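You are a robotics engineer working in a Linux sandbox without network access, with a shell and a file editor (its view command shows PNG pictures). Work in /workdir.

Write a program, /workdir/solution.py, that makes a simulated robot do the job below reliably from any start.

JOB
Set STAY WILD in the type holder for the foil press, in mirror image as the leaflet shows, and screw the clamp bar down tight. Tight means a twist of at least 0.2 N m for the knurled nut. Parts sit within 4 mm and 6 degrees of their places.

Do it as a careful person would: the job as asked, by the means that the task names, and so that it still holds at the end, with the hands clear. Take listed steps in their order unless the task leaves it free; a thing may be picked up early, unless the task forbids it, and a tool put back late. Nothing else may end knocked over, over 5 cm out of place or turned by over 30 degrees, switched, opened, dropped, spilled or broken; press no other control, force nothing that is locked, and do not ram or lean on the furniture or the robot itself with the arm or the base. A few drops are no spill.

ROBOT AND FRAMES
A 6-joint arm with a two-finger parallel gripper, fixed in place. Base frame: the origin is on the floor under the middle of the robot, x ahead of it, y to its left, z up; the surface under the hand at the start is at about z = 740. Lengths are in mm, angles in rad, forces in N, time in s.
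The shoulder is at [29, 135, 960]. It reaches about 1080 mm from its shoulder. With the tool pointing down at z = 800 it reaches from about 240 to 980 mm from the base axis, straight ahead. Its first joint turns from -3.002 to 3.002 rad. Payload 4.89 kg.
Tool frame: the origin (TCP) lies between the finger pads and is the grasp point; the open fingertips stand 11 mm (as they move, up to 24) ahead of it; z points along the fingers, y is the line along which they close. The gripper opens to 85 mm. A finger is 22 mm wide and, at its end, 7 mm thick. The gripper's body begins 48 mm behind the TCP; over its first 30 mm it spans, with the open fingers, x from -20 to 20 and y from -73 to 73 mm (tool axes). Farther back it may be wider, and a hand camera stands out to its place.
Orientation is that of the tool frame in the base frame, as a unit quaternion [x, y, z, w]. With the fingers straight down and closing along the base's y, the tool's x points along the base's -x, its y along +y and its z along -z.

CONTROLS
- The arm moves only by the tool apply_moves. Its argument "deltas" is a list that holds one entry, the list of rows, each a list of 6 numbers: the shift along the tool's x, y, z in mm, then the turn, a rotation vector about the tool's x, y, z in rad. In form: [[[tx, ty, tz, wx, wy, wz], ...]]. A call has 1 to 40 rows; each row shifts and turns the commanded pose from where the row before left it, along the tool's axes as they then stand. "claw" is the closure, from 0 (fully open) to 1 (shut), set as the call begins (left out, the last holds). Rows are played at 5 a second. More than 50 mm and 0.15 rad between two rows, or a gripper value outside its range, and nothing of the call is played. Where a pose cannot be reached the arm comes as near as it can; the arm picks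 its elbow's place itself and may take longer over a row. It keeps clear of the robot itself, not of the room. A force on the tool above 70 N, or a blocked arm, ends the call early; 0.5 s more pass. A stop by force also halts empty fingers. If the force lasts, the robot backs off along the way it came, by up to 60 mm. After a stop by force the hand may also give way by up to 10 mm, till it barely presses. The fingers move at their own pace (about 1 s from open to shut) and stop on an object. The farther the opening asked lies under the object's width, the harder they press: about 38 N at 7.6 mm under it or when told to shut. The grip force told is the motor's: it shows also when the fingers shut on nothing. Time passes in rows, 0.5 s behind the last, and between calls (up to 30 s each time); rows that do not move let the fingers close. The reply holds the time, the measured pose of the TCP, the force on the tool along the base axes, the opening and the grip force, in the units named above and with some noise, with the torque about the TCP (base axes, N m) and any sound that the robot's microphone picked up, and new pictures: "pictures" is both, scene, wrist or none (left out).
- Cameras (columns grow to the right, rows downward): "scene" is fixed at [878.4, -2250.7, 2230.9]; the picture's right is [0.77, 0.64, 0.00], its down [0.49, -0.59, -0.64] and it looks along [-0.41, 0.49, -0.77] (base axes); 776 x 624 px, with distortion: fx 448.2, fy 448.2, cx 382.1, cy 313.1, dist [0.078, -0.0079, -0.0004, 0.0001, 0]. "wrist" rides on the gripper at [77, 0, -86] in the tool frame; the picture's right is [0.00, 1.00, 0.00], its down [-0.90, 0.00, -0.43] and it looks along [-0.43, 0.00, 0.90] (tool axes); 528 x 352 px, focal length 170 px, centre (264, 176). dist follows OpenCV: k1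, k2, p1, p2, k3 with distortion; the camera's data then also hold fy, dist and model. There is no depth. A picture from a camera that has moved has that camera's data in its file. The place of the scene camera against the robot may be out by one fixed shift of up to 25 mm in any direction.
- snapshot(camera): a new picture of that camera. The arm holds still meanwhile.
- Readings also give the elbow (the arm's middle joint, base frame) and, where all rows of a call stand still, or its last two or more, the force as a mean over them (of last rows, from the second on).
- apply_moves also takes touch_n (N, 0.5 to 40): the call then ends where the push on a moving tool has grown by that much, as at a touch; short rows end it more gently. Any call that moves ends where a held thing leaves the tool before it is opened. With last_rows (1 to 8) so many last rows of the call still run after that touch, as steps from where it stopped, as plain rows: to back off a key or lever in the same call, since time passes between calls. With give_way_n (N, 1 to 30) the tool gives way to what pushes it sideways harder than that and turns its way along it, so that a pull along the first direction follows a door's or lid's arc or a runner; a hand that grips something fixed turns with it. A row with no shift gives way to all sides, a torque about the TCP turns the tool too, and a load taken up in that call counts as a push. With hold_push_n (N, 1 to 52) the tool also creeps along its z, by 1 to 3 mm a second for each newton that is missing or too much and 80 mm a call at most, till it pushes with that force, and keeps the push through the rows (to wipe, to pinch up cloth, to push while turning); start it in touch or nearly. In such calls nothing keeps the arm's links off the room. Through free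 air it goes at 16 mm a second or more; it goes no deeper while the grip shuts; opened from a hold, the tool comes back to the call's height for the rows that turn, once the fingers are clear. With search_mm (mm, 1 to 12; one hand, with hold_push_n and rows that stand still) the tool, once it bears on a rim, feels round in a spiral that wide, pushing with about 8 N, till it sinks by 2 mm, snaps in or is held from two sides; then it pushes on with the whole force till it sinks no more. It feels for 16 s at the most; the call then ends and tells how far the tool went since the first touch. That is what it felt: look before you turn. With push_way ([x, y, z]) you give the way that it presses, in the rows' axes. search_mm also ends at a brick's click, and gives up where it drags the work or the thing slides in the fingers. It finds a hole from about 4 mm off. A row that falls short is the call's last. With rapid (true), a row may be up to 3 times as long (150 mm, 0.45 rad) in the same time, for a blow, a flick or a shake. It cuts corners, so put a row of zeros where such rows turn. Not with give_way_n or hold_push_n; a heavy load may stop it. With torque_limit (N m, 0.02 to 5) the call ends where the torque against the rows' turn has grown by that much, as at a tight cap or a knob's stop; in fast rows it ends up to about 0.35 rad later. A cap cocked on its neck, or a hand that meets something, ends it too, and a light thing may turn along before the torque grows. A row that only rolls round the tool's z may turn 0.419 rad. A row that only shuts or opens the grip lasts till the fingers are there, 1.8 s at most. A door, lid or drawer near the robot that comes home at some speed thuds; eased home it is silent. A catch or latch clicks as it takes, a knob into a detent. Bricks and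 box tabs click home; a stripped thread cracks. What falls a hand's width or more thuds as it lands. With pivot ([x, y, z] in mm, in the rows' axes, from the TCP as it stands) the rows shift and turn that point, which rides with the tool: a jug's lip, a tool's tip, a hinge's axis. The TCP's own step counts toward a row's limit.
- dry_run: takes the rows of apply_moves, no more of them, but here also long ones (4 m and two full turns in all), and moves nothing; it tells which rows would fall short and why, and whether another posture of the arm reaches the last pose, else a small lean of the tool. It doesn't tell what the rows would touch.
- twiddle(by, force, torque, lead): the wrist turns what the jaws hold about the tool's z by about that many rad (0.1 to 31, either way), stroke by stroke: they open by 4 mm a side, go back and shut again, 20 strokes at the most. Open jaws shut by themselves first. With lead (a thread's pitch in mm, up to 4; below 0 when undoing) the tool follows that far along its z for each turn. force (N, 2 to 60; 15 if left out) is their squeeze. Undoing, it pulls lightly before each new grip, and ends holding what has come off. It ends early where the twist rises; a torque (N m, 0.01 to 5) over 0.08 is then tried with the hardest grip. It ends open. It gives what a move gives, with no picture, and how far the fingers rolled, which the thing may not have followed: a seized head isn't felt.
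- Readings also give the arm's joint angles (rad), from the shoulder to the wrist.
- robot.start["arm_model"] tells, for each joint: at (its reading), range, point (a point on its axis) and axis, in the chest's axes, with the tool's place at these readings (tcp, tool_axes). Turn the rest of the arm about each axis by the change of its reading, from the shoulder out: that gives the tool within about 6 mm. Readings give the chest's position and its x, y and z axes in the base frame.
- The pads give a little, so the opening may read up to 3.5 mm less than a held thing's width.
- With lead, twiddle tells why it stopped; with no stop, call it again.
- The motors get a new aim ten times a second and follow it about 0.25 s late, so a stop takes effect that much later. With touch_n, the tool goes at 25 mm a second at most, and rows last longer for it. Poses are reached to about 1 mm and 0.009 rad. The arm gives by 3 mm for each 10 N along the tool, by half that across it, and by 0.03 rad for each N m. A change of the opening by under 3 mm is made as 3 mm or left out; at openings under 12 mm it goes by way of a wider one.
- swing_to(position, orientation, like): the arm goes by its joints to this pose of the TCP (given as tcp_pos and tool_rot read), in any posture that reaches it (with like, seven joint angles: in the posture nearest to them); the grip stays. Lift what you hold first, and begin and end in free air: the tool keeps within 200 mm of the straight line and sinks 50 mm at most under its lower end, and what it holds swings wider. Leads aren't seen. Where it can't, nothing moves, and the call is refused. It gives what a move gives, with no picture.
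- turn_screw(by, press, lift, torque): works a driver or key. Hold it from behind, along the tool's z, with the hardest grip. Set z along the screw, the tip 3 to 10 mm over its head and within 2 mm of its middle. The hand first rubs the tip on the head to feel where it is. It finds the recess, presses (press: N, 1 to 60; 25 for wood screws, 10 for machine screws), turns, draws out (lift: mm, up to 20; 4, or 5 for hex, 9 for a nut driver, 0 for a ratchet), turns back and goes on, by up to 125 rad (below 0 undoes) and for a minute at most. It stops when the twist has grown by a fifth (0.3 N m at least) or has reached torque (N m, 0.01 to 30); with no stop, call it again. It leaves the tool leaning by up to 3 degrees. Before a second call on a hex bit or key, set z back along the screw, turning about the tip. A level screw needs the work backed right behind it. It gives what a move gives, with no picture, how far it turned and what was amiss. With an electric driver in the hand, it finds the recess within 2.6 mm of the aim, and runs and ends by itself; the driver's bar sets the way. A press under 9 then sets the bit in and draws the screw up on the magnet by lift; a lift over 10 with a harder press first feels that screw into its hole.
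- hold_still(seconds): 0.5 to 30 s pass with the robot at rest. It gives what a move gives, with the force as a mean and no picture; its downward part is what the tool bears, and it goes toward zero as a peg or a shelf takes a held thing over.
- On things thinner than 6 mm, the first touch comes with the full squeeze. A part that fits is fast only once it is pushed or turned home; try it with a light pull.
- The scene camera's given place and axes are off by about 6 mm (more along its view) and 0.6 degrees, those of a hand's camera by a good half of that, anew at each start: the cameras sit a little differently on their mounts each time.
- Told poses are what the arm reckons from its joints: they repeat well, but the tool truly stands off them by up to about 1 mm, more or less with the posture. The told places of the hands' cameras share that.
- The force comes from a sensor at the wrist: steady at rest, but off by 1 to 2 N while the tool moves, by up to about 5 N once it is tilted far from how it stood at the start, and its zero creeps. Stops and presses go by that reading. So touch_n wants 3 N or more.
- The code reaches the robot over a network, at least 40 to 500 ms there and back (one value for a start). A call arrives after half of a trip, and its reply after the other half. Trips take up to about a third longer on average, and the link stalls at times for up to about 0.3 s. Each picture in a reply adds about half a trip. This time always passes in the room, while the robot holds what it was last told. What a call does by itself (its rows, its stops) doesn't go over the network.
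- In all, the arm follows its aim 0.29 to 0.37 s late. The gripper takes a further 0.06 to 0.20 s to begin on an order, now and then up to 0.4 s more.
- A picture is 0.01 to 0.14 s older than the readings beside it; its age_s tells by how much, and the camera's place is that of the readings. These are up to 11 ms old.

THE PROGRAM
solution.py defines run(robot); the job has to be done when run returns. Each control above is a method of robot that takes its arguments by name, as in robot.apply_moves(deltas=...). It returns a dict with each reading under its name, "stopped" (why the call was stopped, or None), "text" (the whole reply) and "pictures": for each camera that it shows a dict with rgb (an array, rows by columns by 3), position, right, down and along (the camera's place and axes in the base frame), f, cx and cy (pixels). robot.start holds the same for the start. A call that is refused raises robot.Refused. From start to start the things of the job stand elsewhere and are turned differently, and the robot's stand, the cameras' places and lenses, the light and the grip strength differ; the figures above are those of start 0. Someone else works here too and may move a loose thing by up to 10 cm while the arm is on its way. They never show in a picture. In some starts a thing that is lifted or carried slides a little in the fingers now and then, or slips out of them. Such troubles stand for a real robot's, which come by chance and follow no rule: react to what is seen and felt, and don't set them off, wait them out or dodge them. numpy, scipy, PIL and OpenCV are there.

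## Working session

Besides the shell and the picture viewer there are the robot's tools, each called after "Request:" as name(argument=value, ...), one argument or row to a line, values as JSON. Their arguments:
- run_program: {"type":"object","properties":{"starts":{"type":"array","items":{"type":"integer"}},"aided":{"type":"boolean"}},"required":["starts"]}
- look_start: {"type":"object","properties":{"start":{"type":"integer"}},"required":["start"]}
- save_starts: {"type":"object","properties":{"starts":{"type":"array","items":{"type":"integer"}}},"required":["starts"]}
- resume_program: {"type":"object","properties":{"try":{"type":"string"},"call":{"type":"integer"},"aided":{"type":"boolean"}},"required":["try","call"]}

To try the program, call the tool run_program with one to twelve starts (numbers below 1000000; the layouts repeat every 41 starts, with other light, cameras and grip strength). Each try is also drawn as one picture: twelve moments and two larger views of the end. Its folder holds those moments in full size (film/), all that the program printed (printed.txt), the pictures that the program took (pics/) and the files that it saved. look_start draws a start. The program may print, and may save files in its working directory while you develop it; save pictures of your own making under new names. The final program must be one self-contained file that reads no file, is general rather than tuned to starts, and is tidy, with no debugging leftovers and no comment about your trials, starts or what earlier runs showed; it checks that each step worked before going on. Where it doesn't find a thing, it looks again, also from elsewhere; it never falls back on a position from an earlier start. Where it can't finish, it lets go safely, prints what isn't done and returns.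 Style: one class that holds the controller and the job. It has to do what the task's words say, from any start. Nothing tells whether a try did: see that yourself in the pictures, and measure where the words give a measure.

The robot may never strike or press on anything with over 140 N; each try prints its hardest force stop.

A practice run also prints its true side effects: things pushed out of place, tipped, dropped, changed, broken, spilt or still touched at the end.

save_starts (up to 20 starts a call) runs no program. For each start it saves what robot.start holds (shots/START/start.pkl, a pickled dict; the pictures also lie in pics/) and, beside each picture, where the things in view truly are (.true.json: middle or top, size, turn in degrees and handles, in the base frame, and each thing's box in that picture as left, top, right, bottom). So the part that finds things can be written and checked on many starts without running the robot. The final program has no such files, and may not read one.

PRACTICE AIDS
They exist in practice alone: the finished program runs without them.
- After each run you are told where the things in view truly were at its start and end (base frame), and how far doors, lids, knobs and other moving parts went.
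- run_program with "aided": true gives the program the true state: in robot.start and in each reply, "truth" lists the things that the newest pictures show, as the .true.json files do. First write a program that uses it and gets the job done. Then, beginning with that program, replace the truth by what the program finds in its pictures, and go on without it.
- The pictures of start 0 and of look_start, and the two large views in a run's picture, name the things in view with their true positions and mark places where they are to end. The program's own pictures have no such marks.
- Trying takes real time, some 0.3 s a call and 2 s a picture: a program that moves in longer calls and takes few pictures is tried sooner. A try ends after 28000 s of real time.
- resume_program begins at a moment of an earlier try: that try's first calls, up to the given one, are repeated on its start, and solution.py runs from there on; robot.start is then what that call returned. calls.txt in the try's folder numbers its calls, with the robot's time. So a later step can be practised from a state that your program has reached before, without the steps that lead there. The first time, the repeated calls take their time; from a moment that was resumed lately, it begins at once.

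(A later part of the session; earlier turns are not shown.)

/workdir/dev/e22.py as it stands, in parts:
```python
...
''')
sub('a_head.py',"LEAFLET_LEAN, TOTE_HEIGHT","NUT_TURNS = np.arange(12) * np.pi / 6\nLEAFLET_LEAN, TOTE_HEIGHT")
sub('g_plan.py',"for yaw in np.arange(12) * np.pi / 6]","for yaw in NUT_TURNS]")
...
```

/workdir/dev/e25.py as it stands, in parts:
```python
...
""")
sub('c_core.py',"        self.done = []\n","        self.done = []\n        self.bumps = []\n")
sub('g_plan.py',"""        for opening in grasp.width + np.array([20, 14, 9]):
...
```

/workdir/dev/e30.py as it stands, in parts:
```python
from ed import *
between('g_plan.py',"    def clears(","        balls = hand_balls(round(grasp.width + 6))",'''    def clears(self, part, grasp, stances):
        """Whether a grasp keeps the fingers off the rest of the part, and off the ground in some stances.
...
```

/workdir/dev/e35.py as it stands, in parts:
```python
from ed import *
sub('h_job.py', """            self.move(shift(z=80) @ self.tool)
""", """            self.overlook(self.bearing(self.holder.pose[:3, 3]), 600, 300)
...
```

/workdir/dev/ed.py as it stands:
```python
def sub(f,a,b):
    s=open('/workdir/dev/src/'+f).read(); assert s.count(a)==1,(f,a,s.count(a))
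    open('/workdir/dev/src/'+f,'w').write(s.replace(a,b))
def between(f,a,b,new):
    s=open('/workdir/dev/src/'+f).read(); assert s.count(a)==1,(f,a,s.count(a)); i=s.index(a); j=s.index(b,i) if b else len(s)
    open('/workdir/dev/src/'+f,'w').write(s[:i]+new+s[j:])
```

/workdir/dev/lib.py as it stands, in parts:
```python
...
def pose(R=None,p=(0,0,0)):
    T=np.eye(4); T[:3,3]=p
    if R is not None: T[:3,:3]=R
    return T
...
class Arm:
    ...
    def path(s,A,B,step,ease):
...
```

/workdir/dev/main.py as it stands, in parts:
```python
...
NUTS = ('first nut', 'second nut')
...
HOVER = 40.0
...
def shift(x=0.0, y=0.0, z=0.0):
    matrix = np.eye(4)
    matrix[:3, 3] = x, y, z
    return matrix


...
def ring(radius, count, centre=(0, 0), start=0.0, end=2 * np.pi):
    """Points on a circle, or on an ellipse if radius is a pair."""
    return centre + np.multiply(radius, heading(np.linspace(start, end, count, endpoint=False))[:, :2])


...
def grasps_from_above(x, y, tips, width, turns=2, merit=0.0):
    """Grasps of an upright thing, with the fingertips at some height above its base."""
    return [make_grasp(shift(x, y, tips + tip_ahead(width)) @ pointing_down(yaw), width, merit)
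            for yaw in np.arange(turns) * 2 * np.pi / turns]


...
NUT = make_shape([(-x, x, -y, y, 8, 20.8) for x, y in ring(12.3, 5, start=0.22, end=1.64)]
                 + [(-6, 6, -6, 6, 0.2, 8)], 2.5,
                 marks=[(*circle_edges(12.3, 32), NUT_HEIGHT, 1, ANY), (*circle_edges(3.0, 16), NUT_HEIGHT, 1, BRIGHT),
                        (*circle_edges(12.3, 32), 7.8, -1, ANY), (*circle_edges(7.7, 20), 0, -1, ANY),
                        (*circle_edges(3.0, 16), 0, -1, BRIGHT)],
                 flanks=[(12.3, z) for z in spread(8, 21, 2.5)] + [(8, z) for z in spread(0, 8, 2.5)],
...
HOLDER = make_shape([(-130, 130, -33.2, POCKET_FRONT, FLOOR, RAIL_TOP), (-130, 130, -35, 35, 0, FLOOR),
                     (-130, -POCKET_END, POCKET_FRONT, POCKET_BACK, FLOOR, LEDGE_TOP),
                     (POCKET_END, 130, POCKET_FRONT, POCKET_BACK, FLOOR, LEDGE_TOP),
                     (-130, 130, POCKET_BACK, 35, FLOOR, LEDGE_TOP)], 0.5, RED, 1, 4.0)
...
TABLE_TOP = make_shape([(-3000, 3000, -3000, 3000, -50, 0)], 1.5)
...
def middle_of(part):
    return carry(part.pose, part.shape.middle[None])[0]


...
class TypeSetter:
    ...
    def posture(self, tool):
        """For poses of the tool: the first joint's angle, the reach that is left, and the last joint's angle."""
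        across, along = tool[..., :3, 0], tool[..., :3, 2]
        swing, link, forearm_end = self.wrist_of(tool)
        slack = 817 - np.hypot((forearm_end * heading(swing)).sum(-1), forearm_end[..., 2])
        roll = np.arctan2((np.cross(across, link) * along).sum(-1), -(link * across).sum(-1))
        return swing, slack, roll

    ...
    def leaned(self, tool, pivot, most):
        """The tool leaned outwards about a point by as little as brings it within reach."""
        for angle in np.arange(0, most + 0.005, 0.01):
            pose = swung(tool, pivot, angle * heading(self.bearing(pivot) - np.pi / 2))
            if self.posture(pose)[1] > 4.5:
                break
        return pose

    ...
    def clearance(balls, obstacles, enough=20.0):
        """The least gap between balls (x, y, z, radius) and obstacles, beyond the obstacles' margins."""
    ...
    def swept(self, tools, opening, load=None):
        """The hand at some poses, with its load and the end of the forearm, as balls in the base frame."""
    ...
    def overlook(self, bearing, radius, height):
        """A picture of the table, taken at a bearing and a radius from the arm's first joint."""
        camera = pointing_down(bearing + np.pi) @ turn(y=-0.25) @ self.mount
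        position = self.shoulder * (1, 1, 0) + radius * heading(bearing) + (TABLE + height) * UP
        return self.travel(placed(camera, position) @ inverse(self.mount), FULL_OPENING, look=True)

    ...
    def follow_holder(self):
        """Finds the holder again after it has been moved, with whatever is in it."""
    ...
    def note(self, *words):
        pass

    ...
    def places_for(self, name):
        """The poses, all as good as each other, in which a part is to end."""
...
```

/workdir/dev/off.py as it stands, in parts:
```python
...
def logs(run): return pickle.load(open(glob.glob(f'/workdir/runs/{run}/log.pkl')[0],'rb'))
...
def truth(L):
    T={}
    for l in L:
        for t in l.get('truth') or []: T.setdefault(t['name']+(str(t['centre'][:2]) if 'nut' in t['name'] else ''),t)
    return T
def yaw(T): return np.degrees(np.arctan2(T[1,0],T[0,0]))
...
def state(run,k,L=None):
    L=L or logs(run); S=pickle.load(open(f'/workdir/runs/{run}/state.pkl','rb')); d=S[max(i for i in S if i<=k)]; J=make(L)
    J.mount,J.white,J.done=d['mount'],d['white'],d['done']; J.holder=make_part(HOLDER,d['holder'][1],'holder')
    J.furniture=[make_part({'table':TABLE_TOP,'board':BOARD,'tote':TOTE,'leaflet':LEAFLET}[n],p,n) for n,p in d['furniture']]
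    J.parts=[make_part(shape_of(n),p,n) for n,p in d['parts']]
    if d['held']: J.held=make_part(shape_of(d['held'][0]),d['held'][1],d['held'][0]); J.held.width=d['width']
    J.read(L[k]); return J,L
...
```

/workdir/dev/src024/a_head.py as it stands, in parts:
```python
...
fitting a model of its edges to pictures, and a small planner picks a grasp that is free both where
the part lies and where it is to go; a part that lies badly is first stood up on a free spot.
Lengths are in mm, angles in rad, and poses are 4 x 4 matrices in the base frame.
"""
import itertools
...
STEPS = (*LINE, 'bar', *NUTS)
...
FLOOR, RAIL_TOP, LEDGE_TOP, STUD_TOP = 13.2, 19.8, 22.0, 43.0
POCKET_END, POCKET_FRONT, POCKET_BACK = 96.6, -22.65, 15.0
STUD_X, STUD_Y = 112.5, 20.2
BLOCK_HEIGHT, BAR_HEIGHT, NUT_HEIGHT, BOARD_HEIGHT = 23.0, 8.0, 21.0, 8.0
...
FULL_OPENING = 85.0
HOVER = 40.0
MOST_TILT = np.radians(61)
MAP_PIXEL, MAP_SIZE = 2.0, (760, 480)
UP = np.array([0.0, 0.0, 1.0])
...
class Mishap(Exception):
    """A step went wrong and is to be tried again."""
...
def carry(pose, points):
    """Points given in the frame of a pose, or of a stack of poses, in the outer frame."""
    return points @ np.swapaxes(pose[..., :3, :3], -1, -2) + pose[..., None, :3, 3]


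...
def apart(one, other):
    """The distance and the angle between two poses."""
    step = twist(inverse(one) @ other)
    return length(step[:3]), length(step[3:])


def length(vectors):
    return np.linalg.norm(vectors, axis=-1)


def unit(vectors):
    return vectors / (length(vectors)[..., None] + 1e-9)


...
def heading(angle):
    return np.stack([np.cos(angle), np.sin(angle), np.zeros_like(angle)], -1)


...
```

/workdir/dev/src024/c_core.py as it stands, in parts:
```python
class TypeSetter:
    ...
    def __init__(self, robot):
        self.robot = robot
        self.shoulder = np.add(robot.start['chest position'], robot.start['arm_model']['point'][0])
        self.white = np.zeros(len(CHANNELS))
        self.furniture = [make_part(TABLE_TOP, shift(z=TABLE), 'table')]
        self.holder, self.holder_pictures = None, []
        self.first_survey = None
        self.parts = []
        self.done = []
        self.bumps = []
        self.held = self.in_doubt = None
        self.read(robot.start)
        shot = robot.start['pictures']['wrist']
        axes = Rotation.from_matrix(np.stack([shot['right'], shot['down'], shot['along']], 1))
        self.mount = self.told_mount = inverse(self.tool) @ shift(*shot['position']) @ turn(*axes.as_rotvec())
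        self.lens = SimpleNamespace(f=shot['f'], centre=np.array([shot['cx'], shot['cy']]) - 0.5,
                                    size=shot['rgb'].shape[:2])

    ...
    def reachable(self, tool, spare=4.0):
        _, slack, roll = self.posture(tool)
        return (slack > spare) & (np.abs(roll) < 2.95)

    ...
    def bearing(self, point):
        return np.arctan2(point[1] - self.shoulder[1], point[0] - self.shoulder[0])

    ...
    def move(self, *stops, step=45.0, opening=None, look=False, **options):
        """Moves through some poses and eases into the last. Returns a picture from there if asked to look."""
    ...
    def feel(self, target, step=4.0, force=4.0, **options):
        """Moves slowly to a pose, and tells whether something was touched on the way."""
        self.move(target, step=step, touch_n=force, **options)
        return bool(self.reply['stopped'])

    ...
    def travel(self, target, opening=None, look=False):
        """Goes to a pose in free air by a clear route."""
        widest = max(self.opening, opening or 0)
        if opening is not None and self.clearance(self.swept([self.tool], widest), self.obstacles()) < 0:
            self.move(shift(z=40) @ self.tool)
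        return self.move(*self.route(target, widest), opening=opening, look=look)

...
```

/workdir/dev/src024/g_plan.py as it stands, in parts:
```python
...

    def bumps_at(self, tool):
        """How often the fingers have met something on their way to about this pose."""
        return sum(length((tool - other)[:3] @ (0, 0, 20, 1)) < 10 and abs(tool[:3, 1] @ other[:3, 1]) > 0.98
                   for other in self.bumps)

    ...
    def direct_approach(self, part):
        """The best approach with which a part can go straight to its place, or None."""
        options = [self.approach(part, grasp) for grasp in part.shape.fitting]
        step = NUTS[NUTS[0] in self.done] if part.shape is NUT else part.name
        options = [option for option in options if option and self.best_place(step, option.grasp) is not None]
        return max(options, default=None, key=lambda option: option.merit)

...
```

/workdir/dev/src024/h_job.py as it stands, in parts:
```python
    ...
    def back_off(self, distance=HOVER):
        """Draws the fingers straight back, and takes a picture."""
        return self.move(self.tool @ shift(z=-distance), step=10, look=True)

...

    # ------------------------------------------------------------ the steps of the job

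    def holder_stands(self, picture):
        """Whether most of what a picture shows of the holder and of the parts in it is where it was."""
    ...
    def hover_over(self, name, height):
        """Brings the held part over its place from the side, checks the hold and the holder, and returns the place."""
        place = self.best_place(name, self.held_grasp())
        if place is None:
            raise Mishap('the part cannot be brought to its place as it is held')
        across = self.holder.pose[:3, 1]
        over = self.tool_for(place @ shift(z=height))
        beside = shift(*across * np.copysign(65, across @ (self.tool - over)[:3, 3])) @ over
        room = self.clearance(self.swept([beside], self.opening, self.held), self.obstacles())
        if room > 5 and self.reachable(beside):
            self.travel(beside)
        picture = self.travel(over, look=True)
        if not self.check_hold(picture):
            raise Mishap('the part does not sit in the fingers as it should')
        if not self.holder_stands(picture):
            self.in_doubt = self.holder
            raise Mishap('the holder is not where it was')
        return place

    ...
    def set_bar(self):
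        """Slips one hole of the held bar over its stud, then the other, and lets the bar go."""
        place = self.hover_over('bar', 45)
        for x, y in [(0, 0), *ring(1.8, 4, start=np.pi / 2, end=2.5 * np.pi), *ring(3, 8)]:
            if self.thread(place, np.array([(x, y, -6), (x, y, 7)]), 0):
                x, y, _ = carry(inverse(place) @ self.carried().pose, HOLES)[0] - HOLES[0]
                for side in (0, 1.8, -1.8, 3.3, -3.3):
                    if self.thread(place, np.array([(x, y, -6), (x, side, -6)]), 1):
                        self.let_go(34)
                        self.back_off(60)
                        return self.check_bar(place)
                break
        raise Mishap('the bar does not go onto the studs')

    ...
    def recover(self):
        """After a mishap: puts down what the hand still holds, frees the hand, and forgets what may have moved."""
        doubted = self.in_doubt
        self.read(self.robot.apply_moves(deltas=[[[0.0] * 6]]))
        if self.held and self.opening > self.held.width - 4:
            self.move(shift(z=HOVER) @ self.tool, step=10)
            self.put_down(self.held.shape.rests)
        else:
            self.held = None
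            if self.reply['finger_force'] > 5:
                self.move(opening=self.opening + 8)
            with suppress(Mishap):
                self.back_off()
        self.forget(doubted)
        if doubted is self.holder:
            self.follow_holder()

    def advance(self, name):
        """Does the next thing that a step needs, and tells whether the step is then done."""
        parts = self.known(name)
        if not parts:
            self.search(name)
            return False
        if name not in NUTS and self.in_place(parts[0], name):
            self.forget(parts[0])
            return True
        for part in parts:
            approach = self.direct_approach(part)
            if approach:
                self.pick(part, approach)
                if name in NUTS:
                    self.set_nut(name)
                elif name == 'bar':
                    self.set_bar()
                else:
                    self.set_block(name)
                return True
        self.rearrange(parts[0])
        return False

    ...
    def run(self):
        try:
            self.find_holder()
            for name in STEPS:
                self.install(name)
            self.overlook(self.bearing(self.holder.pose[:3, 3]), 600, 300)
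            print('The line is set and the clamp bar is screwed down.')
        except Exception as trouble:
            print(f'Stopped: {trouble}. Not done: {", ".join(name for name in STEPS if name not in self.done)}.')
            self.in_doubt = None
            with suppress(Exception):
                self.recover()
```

```bash
cd /workdir/dev; grep -E "MISHAP|leaflet|tote|stock" ../runs/025_start40/out.txt | sed -n '1,3p;12,18p' | cut -c1-200; cat > g1.py <<'EOF'
from off import *
run='025_start40'
k=[int(l.split()[0]) for l in open(f'/workdir/runs/{run}/out.txt') if 'no room' in l][0]
J,L=state(run,k)
for p in J.furniture: print(p.name,p.pose[:3,3],yaw(p.pose))
print([ (t['centre'],t['size'],t['yaw']) for t in truth(L).values() if 'leaflet' in t['name']])
print([(p.name,middle_of(p)) for p in J.parts])
g=NUT.fitting[0]
tall=[p for p in J.furniture if p.name in('tote','leaflet')]
for name in NUTS:
  print(name)
  for place in J.places_for(name):
    tool=J.leaned(place@g.tool,place[:3,3],0.1)
    print(place[:3,3],'gap',[round(J.clearance(J.swept([t],g.width+14),tall,60),1) for t in (tool,shift(z=HOVER)@tool)],np.array(J.posture(tool)),round(np.degrees(np.arccos(-tool[2,2])),1))
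EOF
python g1.py
```

```text
  21   66.5 leaflet 0.54
  21   66.5 tote 0.67
  40  161.3 stock T[841 297 759]/0 I[810 344 759]/0 A[774 436 759]/0 L[504 815 759]/0 *[443 749 759]/0 D[405 723 759]/0 S[494 911 755]/17 Y[373 877 759]/0 W[311 773 757]/14 nut[783 491 761]/0 nut[906 
 223  694.5 MISHAP bar the part slipped out of the fingers [806.4 507.8 825.6]
 239  734.9 leaflet 0.55
 239  734.9 tote 0.72
 243  756.0 stock nut[783 491 761]/0 nut[906 317 761]/0 bar[844 490 759]/3
 263  800.1 MISHAP first nut there is no room to take the part [526.5 515.3 826.1]
 265  833.3 MISHAP first nut there is no room to take the part [519.7 508.  864.8]
 280  902.5 leaflet 0.54
table [  0.   0. 740.] 0.0
board [834.55 402.53 740.  ] 133.35266392034765
board [397.15 845.08 740.  ] 137.645431057265
leaflet [738.15 740.56 740.  ] -45.89426043926887
tote [ 253.64 1094.4   740.  ] 134.95463269640166
[([807.0, 807.0, 873.0], [420.0, 193.0, 265.0], -45.0)]
[('nut', array([782.64, 490.57, 760.59])), ('nut', array([905.81, 317.02, 760.5 ]))]
first nut
[664.23 728.81 770.24] gap [np.float64(46.7), 60] [0.73 3.69 2.73] 5.7
[664.23 728.81 770.24] gap [np.float64(44.8), 60] [0.73 3.69 2.2 ] 5.7
[664.23 728.81 770.24] gap [np.float64(43.9), 60] [0.73 3.69 1.68] 5.7
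[664.23 728.81 770.24] gap [np.float64(44.0), 60] [0.73 3.69 1.16] 5.7
[664.23 728.81 770.24] gap [np.float64(47.0), 60] [0.73 3.69 0.63] 5.7
[664.23 728.81 770.24] gap [np.float64(55.4), 60] [0.73 3.69 0.11] 5.7
[664.23 728.81 770.24] gap [np.float64(50.9), 60] [ 0.73  3.69 -0.41] 5.7
[664.23 728.81 770.24] gap [np.float64(44.8), 60] [ 0.73  3.69 -0.94] 5.7
[664.23 728.81 770.24] gap [np.float64(43.9), 60] [ 0.73  3.69 -1.46] 5.7
[664.23 728.81 770.24] gap [np.float64(44.0), 60] [ 0.73  3.69 -1.99] 5.7
[664.23 728.81 770.24] gap [np.float64(47.0), 60] [ 0.73  3.69 -2.51] 5.7
[664.23 728.81 770.24] gap [np.float64(42.2), 60] [ 0.73  3.69 -3.03] 5.7
second nut
[571.88 523.63 770.24] gap [60, 60] [  0.61 191.52   2.61] 0.0
[571.88 523.63 770.24] gap [60, 60] [  0.61 191.52   2.08] 0.0
[571.88 523.63 770.24] gap [60, 60] [  0.61 191.52   1.56] 0.0
[571.88 523.63 770.24] gap [60, 60] [  0.61 191.52   1.04] 0.0
[571.88 523.63 770.24] gap [60, 60] [  0.61 191.52   0.51] 0.0
[571.88 523.63 770.24] gap [60, 60] [  0.61 191.52  -0.01] 0.0
[571.88 523.63 770.24] gap [60, 60] [  0.61 191.52  -0.54] 0.0
[571.88 523.63 770.24] gap [60, 60] [  0.61 191.52  -1.06] 0.0
[571.88 523.63 770.24] gap [60, 60] [  0.61 191.52  -1.58] 0.0
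[571.88 523.63 770.24] gap [60, 60] [  0.61 191.52  -2.11] 0.0
[571.88 523.63 770.24] gap [60, 60] [  0.61 191.52  -2.63] 0.0
[571.88 523.63 770.24] gap [60, 60] [  0.61 191.52   3.13] 0.0
```

```bash
cd /workdir/dev; cat > e36.py <<'EOF'
from ed import *
sub('c_core.py', """        self.first_survey = None
""", """        self.drawn = np.zeros(3)
        self.first_survey = None
""")
sub('g_plan.py', """    def bumps_at(self, tool):
""", '''    def shortfall(self):
        """How far the farther stud is beyond the reach of an upright hand."""
        tools = [self.places_for(name)[0] @ shift(z=z) @ NUT.fitting[0].tool for name in NUTS for z in (0, 24)]
        return -self.posture(np.array(tools))[1].min()

    def holder_grip(self, way):
        """The tool's pose for a grip on the holder's long sides with which it can slide some way, or None."""
        others = [part for part in self.furniture + self.parts if part.shape is not TABLE_TOP]
        body = carry(shift(*way) @ self.holder.pose, HOLDER.points)
        if self.clearance(np.insert(body, 3, 0, axis=1), others) < 0:
            return None
        for x in (0, -30, 30, -60, 60):
            tools = [self.holder.pose @ grasp.tool for grasp in grasps_from_above(x, 0, 4, HOLDER_WIDTH)]
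            tool = min(tools, key=lambda tool: abs(self.posture(tool)[2]))
            poses = np.array([shift(*share * way + z * UP) @ tool for share in (0, 0.5, 1) for z in (0, HOVER)])
            if self.reachable(poses).all() and self.clearance(self.swept(poses, FULL_OPENING), others) > 0:
                return tool
        return None

    def bumps_at(self, tool):
''')
sub('a_head.py', "POCKET_END, POCKET_FRONT, POCKET_BACK = 96.6, -22.65, 15.0\n", "HOLDER_WIDTH, POCKET_END, POCKET_FRONT, POCKET_BACK = 70.0, 96.6, -22.65, 15.0\n")
sub('h_job.py', """    # ------------------------------------------------------------ the steps of the job
""", '''    def slide_holder(self, ways):
        """Slides the holder over the table by the first of some ways that is free, and measures where it stands."""
        way = next((way for way in ways if self.holder_grip(way) is not None), None)
        if way is None:
            raise RuntimeError('there is no room to slide the holder')
        tool, before = self.holder_grip(way), self.holder.pose
        self.in_doubt = self.holder
        self.travel(tool @ shift(z=-HOVER), FULL_OPENING)
        if self.feel(tool, force=5.0):
            raise Mishap('the fingers met something on their way to the holder')
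        self.move(opening=0)
        self.note('holder grip', way, self.opening)
        if abs(self.opening - HOLDER_WIDTH) > 4:
            raise Mishap('the fingers did not close on the holder')
        self.move(shift(*way) @ self.tool, step=3)
        self.note('slid', self.reply['wrist_force'])
        self.move(opening=FULL_OPENING)
        self.back_off(60)
        self.follow_holder()
        self.drawn += (self.holder.pose - before)[:3, 3]

    def draw_holder_near(self):
        """Slides the holder towards the arm, or a little aslant, until both studs are within reach."""
        inwards = self.bearing(self.holder.pose[:3, 3]) + np.pi
        self.slide_holder([(self.shortfall() + 12) / np.cos(slant) * heading(inwards + slant)
                           for slant in (0, 0.35, -0.35, 0.7, -0.7)])

    # ------------------------------------------------------------ the steps of the job
''')
sub('h_job.py', """        for part in parts:
            approach = self.direct_approach(part)
""", """        if self.shortfall() > 0:
            self.draw_holder_near()
            return False
        for part in parts:
            approach = self.direct_approach(part)
""")
sub('h_job.py', """            self.overlook(self.bearing(self.holder.pose[:3, 3]), 600, 300)
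""", """            if self.drawn.any():
                self.slide_holder([-self.drawn])
            self.overlook(self.bearing(self.holder.pose[:3, 3]), 540, 330)
""")
sub('h_job.py', """            print(f'Stopped: {trouble}. Not done: {", ".join(name for name in STEPS if name not in self.done)}.')
""", """            left = [name for name in STEPS if name not in self.done] or ['clearing up']
            print(f'Stopped: {trouble}. Not done: {", ".join(left)}.')
""")
EOF
python e36.py; cat > g2.py <<'EOF'
from off import *
import os
for d in sorted(glob.glob('/workdir/runs/02[25]_start*')+glob.glob('/workdir/runs/019_start*')):
    run=os.path.basename(d); ls=open(d+'/out.txt').readlines()
    k=[int(l.split()[0]) for l in ls if ' stock ' in l][0]
    J,L=state(run,k+1); s=J.shortfall()
    th=[l for l in ls if ' thread ' in l]
    print(run,round(s),''.join(l.split()[3]+('+' if 'True' in l else '-')+' ' for l in th))
    if s>0:
        way=(s+12)*heading(J.bearing(J.holder.pose[:3,3])+np.pi); print(way,J.holder_grip(way))
EOF
python g2.py
```

```text
019_start100 -75 0+ 1+ 
019_start105 -183 0+ 1+ 
019_start109 -73 0+ 1+ 
019_start82 -186 0- 0- 0- 0+ 1- 1- 1- 1- 1- 0- 0- 0- 0- 0+ 1+ 
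019_start83 -77 0- 0+ 1+ 
019_start85 -97 0+ 1+ 
019_start86 -226 0+ 1+ 
019_start88 -29 0- 0- 0- 0+ 1+ 
019_start91 -15 0+ 1+ 
019_start92 -53 
019_start95 -119 0+ 1+ 
019_start97 4 0- 0- 0- 0+ 1+ 
[ -8.89 -13.13   0.  ] [[ -0.7   -0.72   0.   517.23]
 [ -0.72   0.7    0.   675.03]
 [ -0.     0.    -1.   761.45]
 [  0.     0.     0.     1.  ]]
022_start124 -78 0+ 1+ 
022_start126 -97 0+ 1- 1- 1- 1- 1- 0- 0- 0- 0- 0+ 1+ 
022_start128 -45 0+ 1+ 
022_start130 -116 0+ 1+ 
022_start132 -15 0+ 1+ 
022_start135 -214 0- 0- 0- 0- 0+ 1+ 
022_start137 -173 0+ 1+ 
022_start140 -89 0- 0- 0- 0- 0+ 1+ 
022_start143 -156 0+ 1+ 
022_start145 -74 0+ 1+ 
022_start148 -152 0+ 1+ 
022_start151 -91 0+ 1+ 
025_start35 -257 0+ 1+ 
025_start39 -35 0+ 1+ 
025_start40 27 0+ 1+ 
[-26.63 -28.54   0.  ] [[ -0.41  -0.91   0.   636.47]
 [ -0.91   0.41   0.   617.93]
 [ -0.    -0.    -1.   760.45]
 [  0.     0.     0.     1.  ]]
```

```bash
cd /workdir/dev; python - <<'EOF'
import glob,os,re
for d in sorted(glob.glob('/workdir/runs/02[0125]_start*')+glob.glob('/workdir/runs/01[89]_start*')):
    if not os.path.exists(d+'/out.txt'): continue
    th=[l for l in open(d+'/out.txt') if ' thread ' in l]
    for i,l in enumerate(th):
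        if l.split()[3]=='0' and 'True' in l:
            v=[float(x) for x in re.findall(r'-?\d+\.\d*',l.split('thread 0')[1])]
            nxt=''
            for m in th[i+1:]:
                if m.split()[3]!='1': break
                nxt+='+' if 'True' in m else '-'
            print(os.path.basename(d)[:3],os.path.basename(d)[9:],'x%.1f y%.1f z%.1f | dy%.1f z%.1f'%(v[0],v[1],v[2],v[7]-v[1],v[8]),nxt)
EOF
```

```text
018 46 x-0.4 y-1.0 z-6.7 | dy1.6 z-6.0 +
018 52 x1.1 y1.6 z-3.1 | dy0.8 z-2.6 +
018 57 x2.2 y0.9 z-5.5 | dy1.6 z-6.6 -+
018 61 x1.7 y-0.0 z-1.9 | dy1.8 z-3.1 -----
018 61 x1.4 y-0.0 z-5.6 | dy0.9 z-6.2 +
018 65 x-0.1 y-0.4 z-5.6 | dy0.6 z-5.8 +
019 100 x-0.0 y-0.5 z-2.1 | dy0.6 z-2.2 +
019 105 x0.6 y-0.1 z-5.8 | dy0.5 z-6.5 +
019 109 x0.0 y0.6 z-1.4 | dy0.7 z-1.6 +
019 82 x-0.1 y-2.2 z-4.1 | dy2.5 z-4.3 -----
019 82 x2.5 y0.7 z-5.7 | dy1.6 z-6.2 +
019 83 x0.1 y0.5 z-3.5 | dy2.2 z-5.3 +
019 85 x0.7 y-1.3 z-4.5 | dy1.7 z-4.4 +
019 86 x0.2 y-0.2 z-4.0 | dy2.1 z-3.6 +
019 88 x0.8 y-0.8 z-6.3 | dy0.4 z-6.6 +
019 91 x0.4 y-0.3 z-6.0 | dy1.4 z-5.7 +
019 95 x0.8 y-0.6 z-5.7 | dy1.4 z-6.0 +
019 97 x0.2 y-1.7 z-1.9 | dy0.6 z-2.9 +
020 84 x0.3 y0.3 z-5.6 | dy0.9 z-6.1 +
020 87 x0.8 y-0.2 z-5.5 | dy2.4 z-5.8 +
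020 93 x-0.1 y0.5 z-6.1 | dy1.7 z-6.8 +
021 94 x-0.1 y0.1 z-6.3 | dy1.3 z-5.7 +
021 96 x0.7 y-0.8 z-5.8 | dy1.7 z-6.3 +
021 98 x0.1 y-1.0 z-6.6 | dy1.9 z-5.9 +
021 99 x0.3 y-0.3 z-5.3 | dy1.0 z-5.2 +
022 124 x0.3 y-0.7 z-6.5 | dy1.6 z-6.4 +
022 126 x0.4 y-0.0 z-0.7 | dy0.5 z-2.7 -----
022 126 x1.7 y-0.1 z-5.2 | dy0.2 z-5.3 +
022 128 x0.6 y0.8 z-6.5 | dy0.8 z-6.7 +
022 130 x0.1 y0.2 z-5.7 | dy0.6 z-5.9 +
022 132 x0.6 y-0.3 z-6.8 | dy0.6 z-6.9 +
022 135 x1.9 y-0.1 z-6.6 | dy1.5 z-7.5 +
022 137 x0.6 y-0.1 z-6.3 | dy0.5 z-5.9 +
022 140 x0.8 y0.8 z-2.2 | dy0.0 z-2.0 +
022 143 x0.8 y0.0 z-6.1 | dy1.2 z-7.1 +
022 145 x0.6 y0.4 z-5.9 | dy1.2 z-6.5 +
022 148 x0.4 y-0.0 z-4.4 | dy0.9 z-3.4 +
022 151 x0.3 y-0.1 z-5.7 | dy1.3 z-6.4 +
025 35 x0.2 y0.1 z-5.7 | dy0.9 z-6.2 +
025 39 x0.2 y-0.7 z-7.3 | dy1.5 z-7.7 +
025 40 x0.8 y-0.1 z-5.3 | dy1.3 z-5.9 +
```

```bash
cd /workdir/dev; cat > e37.py <<'EOF'
from ed import *
sub('h_job.py', "        if self.shortfall() > 0:\n", "        if self.shortfall() > 6:\n")
sub('h_job.py', "        for x, y in [(0, 0), *ring(1.8, 4, start=np.pi / 2, end=2.5 * np.pi), *ring(3, 8)]:\n",
 "        for x, y in np.add([(0, 0), *ring(1.7, 4), *ring(3, 8)], (0.6, 0)):\n")
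EOF
python e37.py; grep -E "stands|hold T" ../runs/025_start39/out.txt | head -8; python - <<'EOF'
import glob,os,collections
for d in sorted(glob.glob('/workdir/runs/02[25]_start*')+glob.glob('/workdir/runs/019_start*')):
    G=collections.defaultdict(list)
    for l in open(d+'/out.txt'):
        w=l.split()
        if len(w)>2 and w[2]=='stands': G[w[0]].append((' '.join(w[3:-3]),float(w[-3]),int(w[-2]),float(w[-1])))
    for k,g in G.items():
        bad=[e for e in g if e[2]>15 and (e[1]<0.5 or e[3]>2.3)]
        if bad and sum(e[2] for e in bad)>0.3*sum(e[2] for e in g): print(os.path.basename(d),k,g[:4])
EOF
```

```text
  72  300.8 stands holder 0.91 67 0.8
  83  331.4 hold T [0.61 0.59 0.28] 43 slid [-0.01  0.07 -0.1  -0.   -0.   -0.  ]
  83  331.4 stands holder 0.91 76 1.9
  83  331.4 stands S 0.77 17 0.95
  94  361.1 stands holder 0.88 67 0.73
  94  361.1 stands S 0.64 94 1.2
  94  361.1 stands T 0.82 74 0.44
 105  390.2 stands holder 0.83 76 0.14
019_start109 192 [('holder', 0.88, 38, 0.25), ('S', 0.0, 0, 0.0), ('T', 0.0, 0, 0.0), ('A', 0.54, 8, 1.55)]
019_start82 180 [('holder', 0.82, 49, 0.47), ('S', 0.0, 0, 0.0), ('T', 0.0, 0, 0.0), ('A', 0.73, 19, 0.87)]
019_start82 225 [('holder', 0.79, 59, 0.77), ('S', 0.25, 1, 0.45), ('T', 0.25, 1, 0.48), ('A', 0.0, 0, 0.0)]
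019_start95 181 [('holder', 0.89, 62, 1.32), ('S', 0.0, 0, 0.0), ('T', 0.0, 0, 0.0), ('A', 0.0, 0, 0.0)]
022_start126 105 [('holder', 0.9, 67, 0.3), ('S', 0.46, 94, 1.15), ('T', 0.74, 73, 0.57)]
022_start132 188 [('holder', 0.83, 39, 0.57), ('S', 0.0, 0, 0.0), ('T', 0.0, 0, 0.0), ('A', 0.73, 25, 0.02)]
022_start132 219 [('holder', 0.81, 87, 1.07), ('S', 0.48, 75, 1.22), ('T', 0.71, 40, 1.27), ('A', 0.76, 14, 0.84)]
```

```bash
cd /workdir/dev; cat > e38.py <<'EOF'
from ed import *
sub('c_core.py', "        self.drawn = np.zeros(3)\n", "        self.holder_home = None\n        self.false_alarms = []\n")
sub('h_job.py', "        tool, before = self.holder_grip(way), self.holder.pose\n", "        tool = self.holder_grip(way)\n")
sub('h_job.py', "        self.drawn += (self.holder.pose - before)[:3, 3]\n", "")
sub('h_job.py', "        inwards = self.bearing(self.holder.pose[:3, 3]) + np.pi\n",
 "        if self.holder_home is None:\n            self.holder_home = self.holder.pose[:3, 3]\n        inwards = self.bearing(self.holder.pose[:3, 3]) + np.pi\n")
sub('h_job.py', """            if self.drawn.any():
                self.slide_holder([-self.drawn])
""", """            if self.holder_home is not None:
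                self.slide_holder([(self.holder_home - self.holder.pose[:3, 3]) * (1, 1, 0)])
""")
sub('h_job.py', "        if not self.holder_stands(picture):\n", "        if name not in self.false_alarms and not self.holder_stands(picture):\n")
sub('h_job.py', """        if doubted is self.holder:
            self.follow_holder()
""", """        if doubted is self.holder:
            self.follow_holder()
            if apart(doubted.pose, self.holder.pose)[0] < 2:
                self.false_alarms.append(STEPS[len(self.done)])
""")
sub('a_head.py', """the part lies and where it is to go; a part that lies badly is first stood up on a free spot.
""", """the part lies and where it is to go; a part that lies badly is first stood up on a free spot.
A holder that stands too far off is slid into reach for the job, and back afterwards.
""")
EOF
python e38.py; ./build.sh d2.py; python final.py; sed -n '/def recover/,/def advance/p' src/h_job.py
```

```text
unused __init__
1802 lines
    def recover(self):
        """After a mishap: puts down what the hand still holds, frees the hand, and forgets what may have moved."""
        doubted = self.in_doubt
        self.read(self.robot.apply_moves(deltas=[[[0.0] * 6]]))
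        if self.held and self.opening > self.held.width - 4:
            self.move(shift(z=HOVER) @ self.tool, step=10)
            self.put_down(self.held.shape.rests)
        else:
            self.held = None
            if self.reply['finger_force'] > 5:
                self.move(opening=self.opening + 8)
            with suppress(Mishap):
                self.back_off()
        self.forget(doubted)
        if doubted is self.holder:
            self.follow_holder()
            if apart(doubted.pose, self.holder.pose)[0] < 2:
                self.false_alarms.append(STEPS[len(self.done)])

    def advance(self, name):
```

Request:
run_program(
  starts=[40,81,122],
  aided=true,
)

```text
start 40: the program ran to its end; ended at 1172 s after 300 calls; force stops 0; side effects: none; picture: runs/026_start40/film.png
truly, at the start (base frame, mm): type holder middle [637.0, 617.0, 761.0], turned 66.0 degrees; letter s type block middle [495.0, 908.0, 756.0], turned -169.0 degrees; letter t type block middle [842.0, 298.0, 760.0], turned -25.0 degrees; letter a type block middle [772.0, 434.0, 760.0], turned 132.0 degrees; letter y type block middle [373.0, 874.0, 760.0], turned 174.0 degrees; star type block middle [445.0, 750.0, 760.0], turned -57.0 degrees; letter w type block middle [309.0, 773.0, 757.0], turned 86.0 degrees; letter i type block middle [811.0, 342.0, 760.0], turned -150.0 degrees; letter l type block middle [506.0, 814.0, 760.0], turned -98.0 degrees; letter d type block middle [406.0, 721.0, 760.0], turned -149.0 degrees; clamp bar middle [885.0, 452.0, 760.0], turned -46.0 degrees; knurled nut middle [783.0, 490.0, 758.0], turned 43.0 degrees; knurled nut middle [907.0, 316.0, 758.0], turned -11.0 degrees
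truly, at the end (base frame, mm): type holder middle [634.0, 614.0, 761.0], turned 65.0 degrees; letter s type block middle [673.0, 691.0, 765.0], turned 65.0 degrees; letter t type block middle [665.0, 673.0, 765.0], turned 65.0 degrees; letter a type block middle [656.0, 654.0, 765.0], turned 65.0 degrees; letter y type block middle [647.0, 633.0, 765.0], turned 65.0 degrees; star type block middle [637.0, 611.0, 765.0], turned 65.0 degrees; letter w type block middle [625.0, 587.0, 765.0], turned 65.0 degrees; letter i type block middle [617.0, 567.0, 765.0], turned 65.0 degrees; letter l type block middle [610.0, 553.0, 765.0], turned 65.0 degrees; letter d type block middle [602.0, 535.0, 765.0], turned 65.0 degrees; clamp bar middle [616.0, 622.0, 766.0], turned 66.0 degrees; knurled nut middle [662.0, 725.0, 780.0], turned 82.0 degrees; knurled nut middle [568.0, 519.0, 780.0], turned 14.0 degrees; clamp bar board middle [833.0, 402.0, 748.0], turned -46.0 degrees
S: the part slipped out of the fingers
The line is set and the clamp bar is screwed down.

start 81: the program ran to its end; ended at 1233 s after 311 calls; force stops 0; side effects: none; picture: runs/026_start81/film.png
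truly, at the start (base frame, mm): type holder middle [637.0, 617.0, 761.0], turned 66.0 degrees; letter s type block middle [495.0, 908.0, 756.0], turned -169.0 degrees; letter t type block middle [842.0, 298.0, 760.0], turned -25.0 degrees; letter a type block middle [772.0, 434.0, 760.0], turned 132.0 degrees; letter y type block middle [373.0, 874.0, 760.0], turned 174.0 degrees; star type block middle [445.0, 750.0, 760.0], turned -57.0 degrees; letter w type block middle [309.0, 773.0, 757.0], turned 86.0 degrees; letter i type block middle [811.0, 342.0, 760.0], turned -150.0 degrees; letter l type block middle [506.0, 814.0, 760.0], turned -98.0 degrees; letter d type block middle [406.0, 721.0, 760.0], turned -149.0 degrees; clamp bar middle [885.0, 452.0, 760.0], turned -46.0 degrees; knurled nut middle [783.0, 490.0, 758.0], turned 43.0 degrees; knurled nut middle [907.0, 316.0, 758.0], turned -11.0 degrees
truly, at the end (base frame, mm): type holder middle [628.0, 606.0, 761.0], turned 66.0 degrees; letter s type block middle [668.0, 683.0, 765.0], turned 66.0 degrees; letter t type block middle [659.0, 666.0, 765.0], turned 66.0 degrees; letter a type block middle [650.0, 646.0, 765.0], turned 66.0 degrees; letter y type block middle [641.0, 625.0, 765.0], turned 66.0 degrees; star type block middle [631.0, 604.0, 765.0], turned 66.0 degrees; letter w type block middle [621.0, 579.0, 765.0], turned 66.0 degrees; letter i type block middle [611.0, 559.0, 765.0], turned 66.0 degrees; letter l type block middle [605.0, 545.0, 765.0], turned 66.0 degrees; letter d type block middle [597.0, 527.0, 765.0], turned 66.0 degrees; clamp bar middle [610.0, 615.0, 766.0], turned 66.0 degrees; knurled nut middle [656.0, 717.0, 780.0], turned 73.0 degrees; knurled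 nut middle [564.0, 511.0, 780.0], turned 31.0 degrees; clamp bar board middle [833.0, 402.0, 748.0], turned -46.0 degrees
The line is set and the clamp bar is screwed down.

start 122: the program ran to its end; ended at 1101 s after 292 calls; force stops 0; side effects: none; picture: runs/026_start122/film.png
truly, at the start (base frame, mm): type holder middle [637.0, 617.0, 761.0], turned 66.0 degrees; letter s type block middle [495.0, 908.0, 756.0], turned -169.0 degrees; letter t type block middle [842.0, 298.0, 760.0], turned -25.0 degrees; letter a type block middle [772.0, 434.0, 760.0], turned 132.0 degrees; letter y type block middle [373.0, 874.0, 760.0], turned 174.0 degrees; star type block middle [445.0, 750.0, 760.0], turned -57.0 degrees; letter w type block middle [309.0, 773.0, 757.0], turned 86.0 degrees; letter i type block middle [811.0, 342.0, 760.0], turned -150.0 degrees; letter l type block middle [506.0, 814.0, 760.0], turned -98.0 degrees; letter d type block middle [406.0, 721.0, 760.0], turned -149.0 degrees; clamp bar middle [885.0, 452.0, 760.0], turned -46.0 degrees; knurled nut middle [783.0, 490.0, 758.0], turned 43.0 degrees; knurled nut middle [907.0, 316.0, 758.0], turned -11.0 degrees
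truly, at the end (base frame, mm): type holder middle [626.0, 601.0, 761.0], turned 66.0 degrees; letter s type block middle [665.0, 678.0, 765.0], turned 66.0 degrees; letter t type block middle [657.0, 660.0, 765.0], turned 66.0 degrees; letter a type block middle [648.0, 641.0, 765.0], turned 66.0 degrees; letter y type block middle [639.0, 620.0, 765.0], turned 66.0 degrees; star type block middle [629.0, 599.0, 765.0], turned 66.0 degrees; letter w type block middle [618.0, 574.0, 765.0], turned 66.0 degrees; letter i type block middle [609.0, 554.0, 765.0], turned 66.0 degrees; letter l type block middle [603.0, 540.0, 765.0], turned 66.0 degrees; letter d type block middle [594.0, 522.0, 765.0], turned 66.0 degrees; clamp bar middle [608.0, 609.0, 766.0], turned 66.0 degrees; knurled nut middle [654.0, 712.0, 780.0], turned 80.0 degrees; knurled nut middle [561.0, 506.0, 780.0], turned 44.0 degrees; clamp bar board middle [833.0, 402.0, 748.0], turned -46.0 degrees
The line is set and the clamp bar is screwed down.
```

```bash
cd /workdir/dev; for s in 40 81 122; do echo == $s; grep -E "holder grip|slid \[[^ ]* .*\]$|follow|thread|tighten" ../runs/026_start$s/out.txt | grep -v " hold " | cut -c1-130; done; python - <<'EOF'
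from off import *
run='026_start122'; L=logs(run)
ks=[int(l.split()[0]) for l in open(f'/workdir/runs/{run}/out.txt') if 'holder grip' in l]
for k in ks:
    for i in range(k-1,k+4):
        l=L[i]; T=[t['centre'] for t in l.get('truth') or [] if t['name']=='type holder']
        print(i,l['tcp_pos'],l['wrist_force'],l['grip_width'],l['stopped'],T)
EOF
```

```text
== 40
  47  191.9 holder grip [-26.61 -28.53   0.  ] 70.0
  48  195.4 slid [6.9, 6.8, -0.2]
  56  221.2 follow 1.0 0.85 1004 [-32.1  12.9   0.    0.    0.   -0. ]
  63  247.7 follow 1.0 0.87 953 [-31.88  12.71  -0.     0.     0.    -0.  ]
 221  693.6 thread 0 [ 0.44  0.38 -6.09  0.08 -0.04  6.56] True [ 0.77  0.92 -5.81]
 225  698.5 thread 1 [ 0.3   0.58 -5.81  0.3  -0.17 -6.  ] True [ 0.59  1.01 -6.75]
 254  903.3 tighten 24.4 0.01 0.3 [0.   0.11 0.13 0.19 0.22 0.19 0.26 0.34]
 278 1097.2 tighten 24.4 0.0 0.3 [0.   0.19 0.21 0.23 0.24 0.27 0.32]
 283 1107.7 holder grip [24.71 23.82  0.  ] 70.0
 284 1110.8 slid [-8.7, -12.5, 0.3]
 292 1137.4 follow 0.98 0.78 609 [ 27.39 -11.14  -0.     0.    -0.    -0.  ]
 299 1164.6 follow 1.0 0.73 859 [ 27.3  -10.96  -0.    -0.    -0.    -0.  ]
== 81
  51  223.4 holder grip [-26.6  -28.45   0.  ] 70.0
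  52  226.8 slid [6.1, 7.1, -0.6]
  60  253.9 follow 1.0 0.87 970 [-31.32  13.78   0.    -0.    -0.     0.  ]
  67  280.9 follow 1.0 0.89 1016 [-31.25  13.7   -0.     0.    -0.     0.  ]
 200  654.0 thread 0 [ 0.52 -0.32 -6.28  0.17 -0.65  6.26] True [ 0.77  1.64 -6.26]
 204  659.4 thread 1 [ 0.9   0.4  -5.67  0.9  -0.33 -5.62] True [ 0.65  1.22 -5.88]
 239  877.5 tighten 24.8 0.0 0.31 [0.   0.05 0.1  0.14 0.16 0.19 0.18 0.19 0.22 0.22 0.28 0.22 0.33 0.28]
 289 1156.7 tighten 24.8 0.02 0.32 [0.   0.1  0.11 0.09 0.06 0.04 0.11 0.12 0.15 0.18 0.2  0.22 0.23 0.27 0.28 0.29 0.34]
 294 1168.0 holder grip [25.36 22.83  0.  ] 70.0
 295 1171.1 slid [-16.1, -12.3, 0.0]
 303 1198.6 follow 0.99 0.81 664 [ 17.52 -10.37  -0.    -0.     0.    -0.  ]
 310 1226.1 follow 0.99 0.76 863 [ 17.42 -10.33  -0.    -0.    -0.    -0.  ]
== 122
  44  177.6 holder grip [-26.25 -28.08   0.  ] 70.0
  45  180.9 slid [6.5, 7.0, -0.2]
  53  207.9 follow 1.0 0.87 1016 [-32.46  10.99   0.    -0.    -0.    -0.  ]
  60  235.1 follow 1.0 0.87 951 [-32.25  11.03  -0.     0.     0.    -0.  ]
 194  616.2 thread 0 [ 1.53 -0.23 -6.19  1.13 -0.24  7.27] True [ 0.57  1.25 -6.06]
 197  619.5 thread 1 [ 1.77  0.7  -6.51  1.62 -0.35  1.57] False [ 1.62 -0.35  1.57]
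 201  625.2 thread 1 [ 1.26  1.17 -7.11  1.24  2.11 -4.41] True [ 1.14  6.93 -5.33]
 252  856.4 tighten 25.2 0.06 0.28 [0.   0.15 0.18 0.17 0.2  0.23 0.27 0.28 0.25 0.28 0.2  0.2  0.2  0.19 0.17 0.15 0.14 0.12 0.12
 277 1052.0 tighten 24.4 0.05 0.29 [0.   0.17 0.19 0.22 0.24 0.25 0.27 0.32]
 282 1063.0 holder grip [23.35 24.83  0.  ] 70.0
 283 1066.1 slid [-14.8, -14.4, -0.4]
 291 1093.6 follow 0.99 0.79 668 [13.09 -7.74 -0.    0.    0.    0.  ]
43 [637.1, 616.5, 759.5] [-0.1, 0.8, 0.0] 85.2 None [[637.0, 617.0, 761.0]]
44 [637.1, 616.4, 759.0] [-2.7, 0.8, 1.7] 70.0 None [[637.0, 617.0, 762.0]]
45 [612.6, 589.7, 759.1] [6.5, 7.0, -0.2] 70.0 None [[614.0, 592.0, 761.0]]
46 [612.6, 589.6, 759.0] [0.6, 0.9, -0.3] 84.8 None [[614.0, 592.0, 761.0]]
47 [610.8, 587.7, 819.4] [0.2, -0.1, -0.1] 84.8 None [[614.0, 592.0, 761.0]]
281 [613.7, 592.5, 760.7] [0.3, -0.6, -0.3] 85.2 None [[613.0, 592.0, 761.0]]
282 [613.6, 592.4, 760.6] [-0.5, -0.7, -0.7] 70.0 None [[613.0, 592.0, 761.0]]
283 [631.7, 613.6, 757.7] [-14.8, -14.4, -0.4] 70.0 None [[626.0, 601.0, 761.0]]
284 [631.7, 613.6, 757.7] [-0.1, -0.9, -0.6] 85.2 None [[626.0, 601.0, 761.0]]
285 [636.7, 617.1, 820.1] [0.3, -0.1, -1.0] 85.2 None [[626.0, 601.0, 761.0]]
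```

```bash
cd /workdir/dev; cat > e39.py <<'EOF'
from ed import *
sub('h_job.py', "        self.move(shift(*way) @ self.tool, step=3)\n", "        self.move(shift(*way + DRAG_LAG * unit(way)) @ self.tool, step=3)\n")
sub('a_head.py', "HOVER = 40.0\n", "HOVER = 40.0\nDRAG_LAG = 4.0\n")
sub('h_job.py', "(self.shortfall() + 12)", "(self.shortfall() + 8)")
sub('h_job.py', """                           for slant in (0, 0.35, -0.35, 0.7, -0.7)])
""", '''                           for slant in (0, 0.35, -0.35, 0.7, -0.7)])

    def return_holder(self):
        """Slides the holder back to where it stood; being heavy now, it may slip in the fingers and need more goes."""
        for _ in range(4):
            way = (self.holder_home - self.holder.pose[:3, 3]) * (1, 1, 0)
            if length(way) > 2.5:
                self.slide_holder([way])
''')
sub('h_job.py', "                self.slide_holder([(self.holder_home - self.holder.pose[:3, 3]) * (1, 1, 0)])\n", "                self.return_holder()\n")
EOF
python e39.py; python final.py /workdir/solution.py; python -m py_compile ../solution.py
```

```text
unused __init__
1810 lines
```

Request:
run_program(
  starts=[163,204],
)

```text
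start 163: the program ran to its end; ended at 1297 s after 334 calls; force stops 0; side effects: none; picture: runs/027_start163/film.png
truly, at the start (base frame, mm): type holder middle [637.0, 617.0, 761.0], turned 66.0 degrees; letter s type block middle [495.0, 908.0, 756.0], turned -169.0 degrees; letter t type block middle [842.0, 298.0, 760.0], turned -25.0 degrees; letter a type block middle [772.0, 434.0, 760.0], turned 132.0 degrees; letter y type block middle [373.0, 875.0, 760.0], turned 174.0 degrees; star type block middle [445.0, 750.0, 760.0], turned -57.0 degrees; letter w type block middle [309.0, 773.0, 757.0], turned 86.0 degrees; letter i type block middle [811.0, 343.0, 760.0], turned -150.0 degrees; letter l type block middle [506.0, 814.0, 760.0], turned -98.0 degrees; letter d type block middle [406.0, 721.0, 760.0], turned -149.0 degrees; clamp bar middle [885.0, 452.0, 760.0], turned -46.0 degrees; knurled nut middle [783.0, 490.0, 758.0], turned 43.0 degrees; knurled nut middle [906.0, 316.0, 758.0], turned -11.0 degrees; type board middle [397.0, 845.0, 744.0], turned -42.0 degrees
truly, at the end (base frame, mm): type holder middle [637.0, 616.0, 761.0], turned 65.0 degrees; letter s type block middle [676.0, 693.0, 765.0], turned 65.0 degrees; letter t type block middle [668.0, 675.0, 765.0], turned 65.0 degrees; letter a type block middle [659.0, 656.0, 765.0], turned 65.0 degrees; letter y type block middle [650.0, 635.0, 765.0], turned 65.0 degrees; star type block middle [641.0, 614.0, 765.0], turned 65.0 degrees; letter w type block middle [629.0, 589.0, 765.0], turned 65.0 degrees; letter i type block middle [620.0, 569.0, 765.0], turned 65.0 degrees; letter l type block middle [614.0, 555.0, 765.0], turned 66.0 degrees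; letter d type block middle [605.0, 538.0, 765.0], turned 66.0 degrees; clamp bar middle [619.0, 625.0, 766.0], turned 65.0 degrees; knurled nut middle [572.0, 522.0, 780.0], turned 73.0 degrees; knurled nut middle [666.0, 727.0, 780.0], turned 19.0 degrees; clamp bar board middle [833.0, 402.0, 748.0], turned -46.0 degrees
Y: the part slipped out of the fingers
The line is set and the clamp bar is screwed down.

start 204: the program ran to its end; ended at 1222 s after 318 calls; force stops 0; side effects: none; picture: runs/027_start204/film.png
truly, at the start (base frame, mm): type holder middle [637.0, 617.0, 761.0], turned 66.0 degrees; letter s type block middle [495.0, 908.0, 756.0], turned -169.0 degrees; letter t type block middle [842.0, 298.0, 760.0], turned -25.0 degrees; letter a type block middle [772.0, 434.0, 760.0], turned 132.0 degrees; letter y type block middle [373.0, 875.0, 760.0], turned 174.0 degrees; star type block middle [445.0, 750.0, 760.0], turned -57.0 degrees; letter w type block middle [309.0, 773.0, 757.0], turned 86.0 degrees; letter i type block middle [811.0, 343.0, 760.0], turned -150.0 degrees; letter l type block middle [506.0, 814.0, 760.0], turned -98.0 degrees; letter d type block middle [406.0, 721.0, 760.0], turned -149.0 degrees; clamp bar middle [885.0, 452.0, 760.0], turned -46.0 degrees; knurled nut middle [783.0, 490.0, 758.0], turned 43.0 degrees; knurled nut middle [906.0, 316.0, 758.0], turned -11.0 degrees
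truly, at the end (base frame, mm): type holder middle [635.0, 614.0, 761.0], turned 65.0 degrees; letter s type block middle [676.0, 691.0, 765.0], turned 65.0 degrees; letter t type block middle [668.0, 673.0, 765.0], turned 65.0 degrees; letter a type block middle [658.0, 654.0, 765.0], turned 65.0 degrees; letter y type block middle [649.0, 633.0, 765.0], turned 65.0 degrees; star type block middle [639.0, 612.0, 765.0], turned 65.0 degrees; letter w type block middle [627.0, 587.0, 765.0], turned 65.0 degrees; letter i type block middle [619.0, 567.0, 765.0], turned 65.0 degrees; letter l type block middle [612.0, 554.0, 765.0], turned 65.0 degrees; letter d type block middle [603.0, 535.0, 765.0], turned 65.0 degrees; clamp bar middle [618.0, 622.0, 766.0], turned 65.0 degrees; knurled nut middle [665.0, 725.0, 780.0], turned 87.0 degrees; knurled nut middle [570.0, 520.0, 780.0], turned 34.0 degrees; clamp bar board middle [833.0, 402.0, 748.0], turned -46.0 degrees
The line is set and the clamp bar is screwed down.
```

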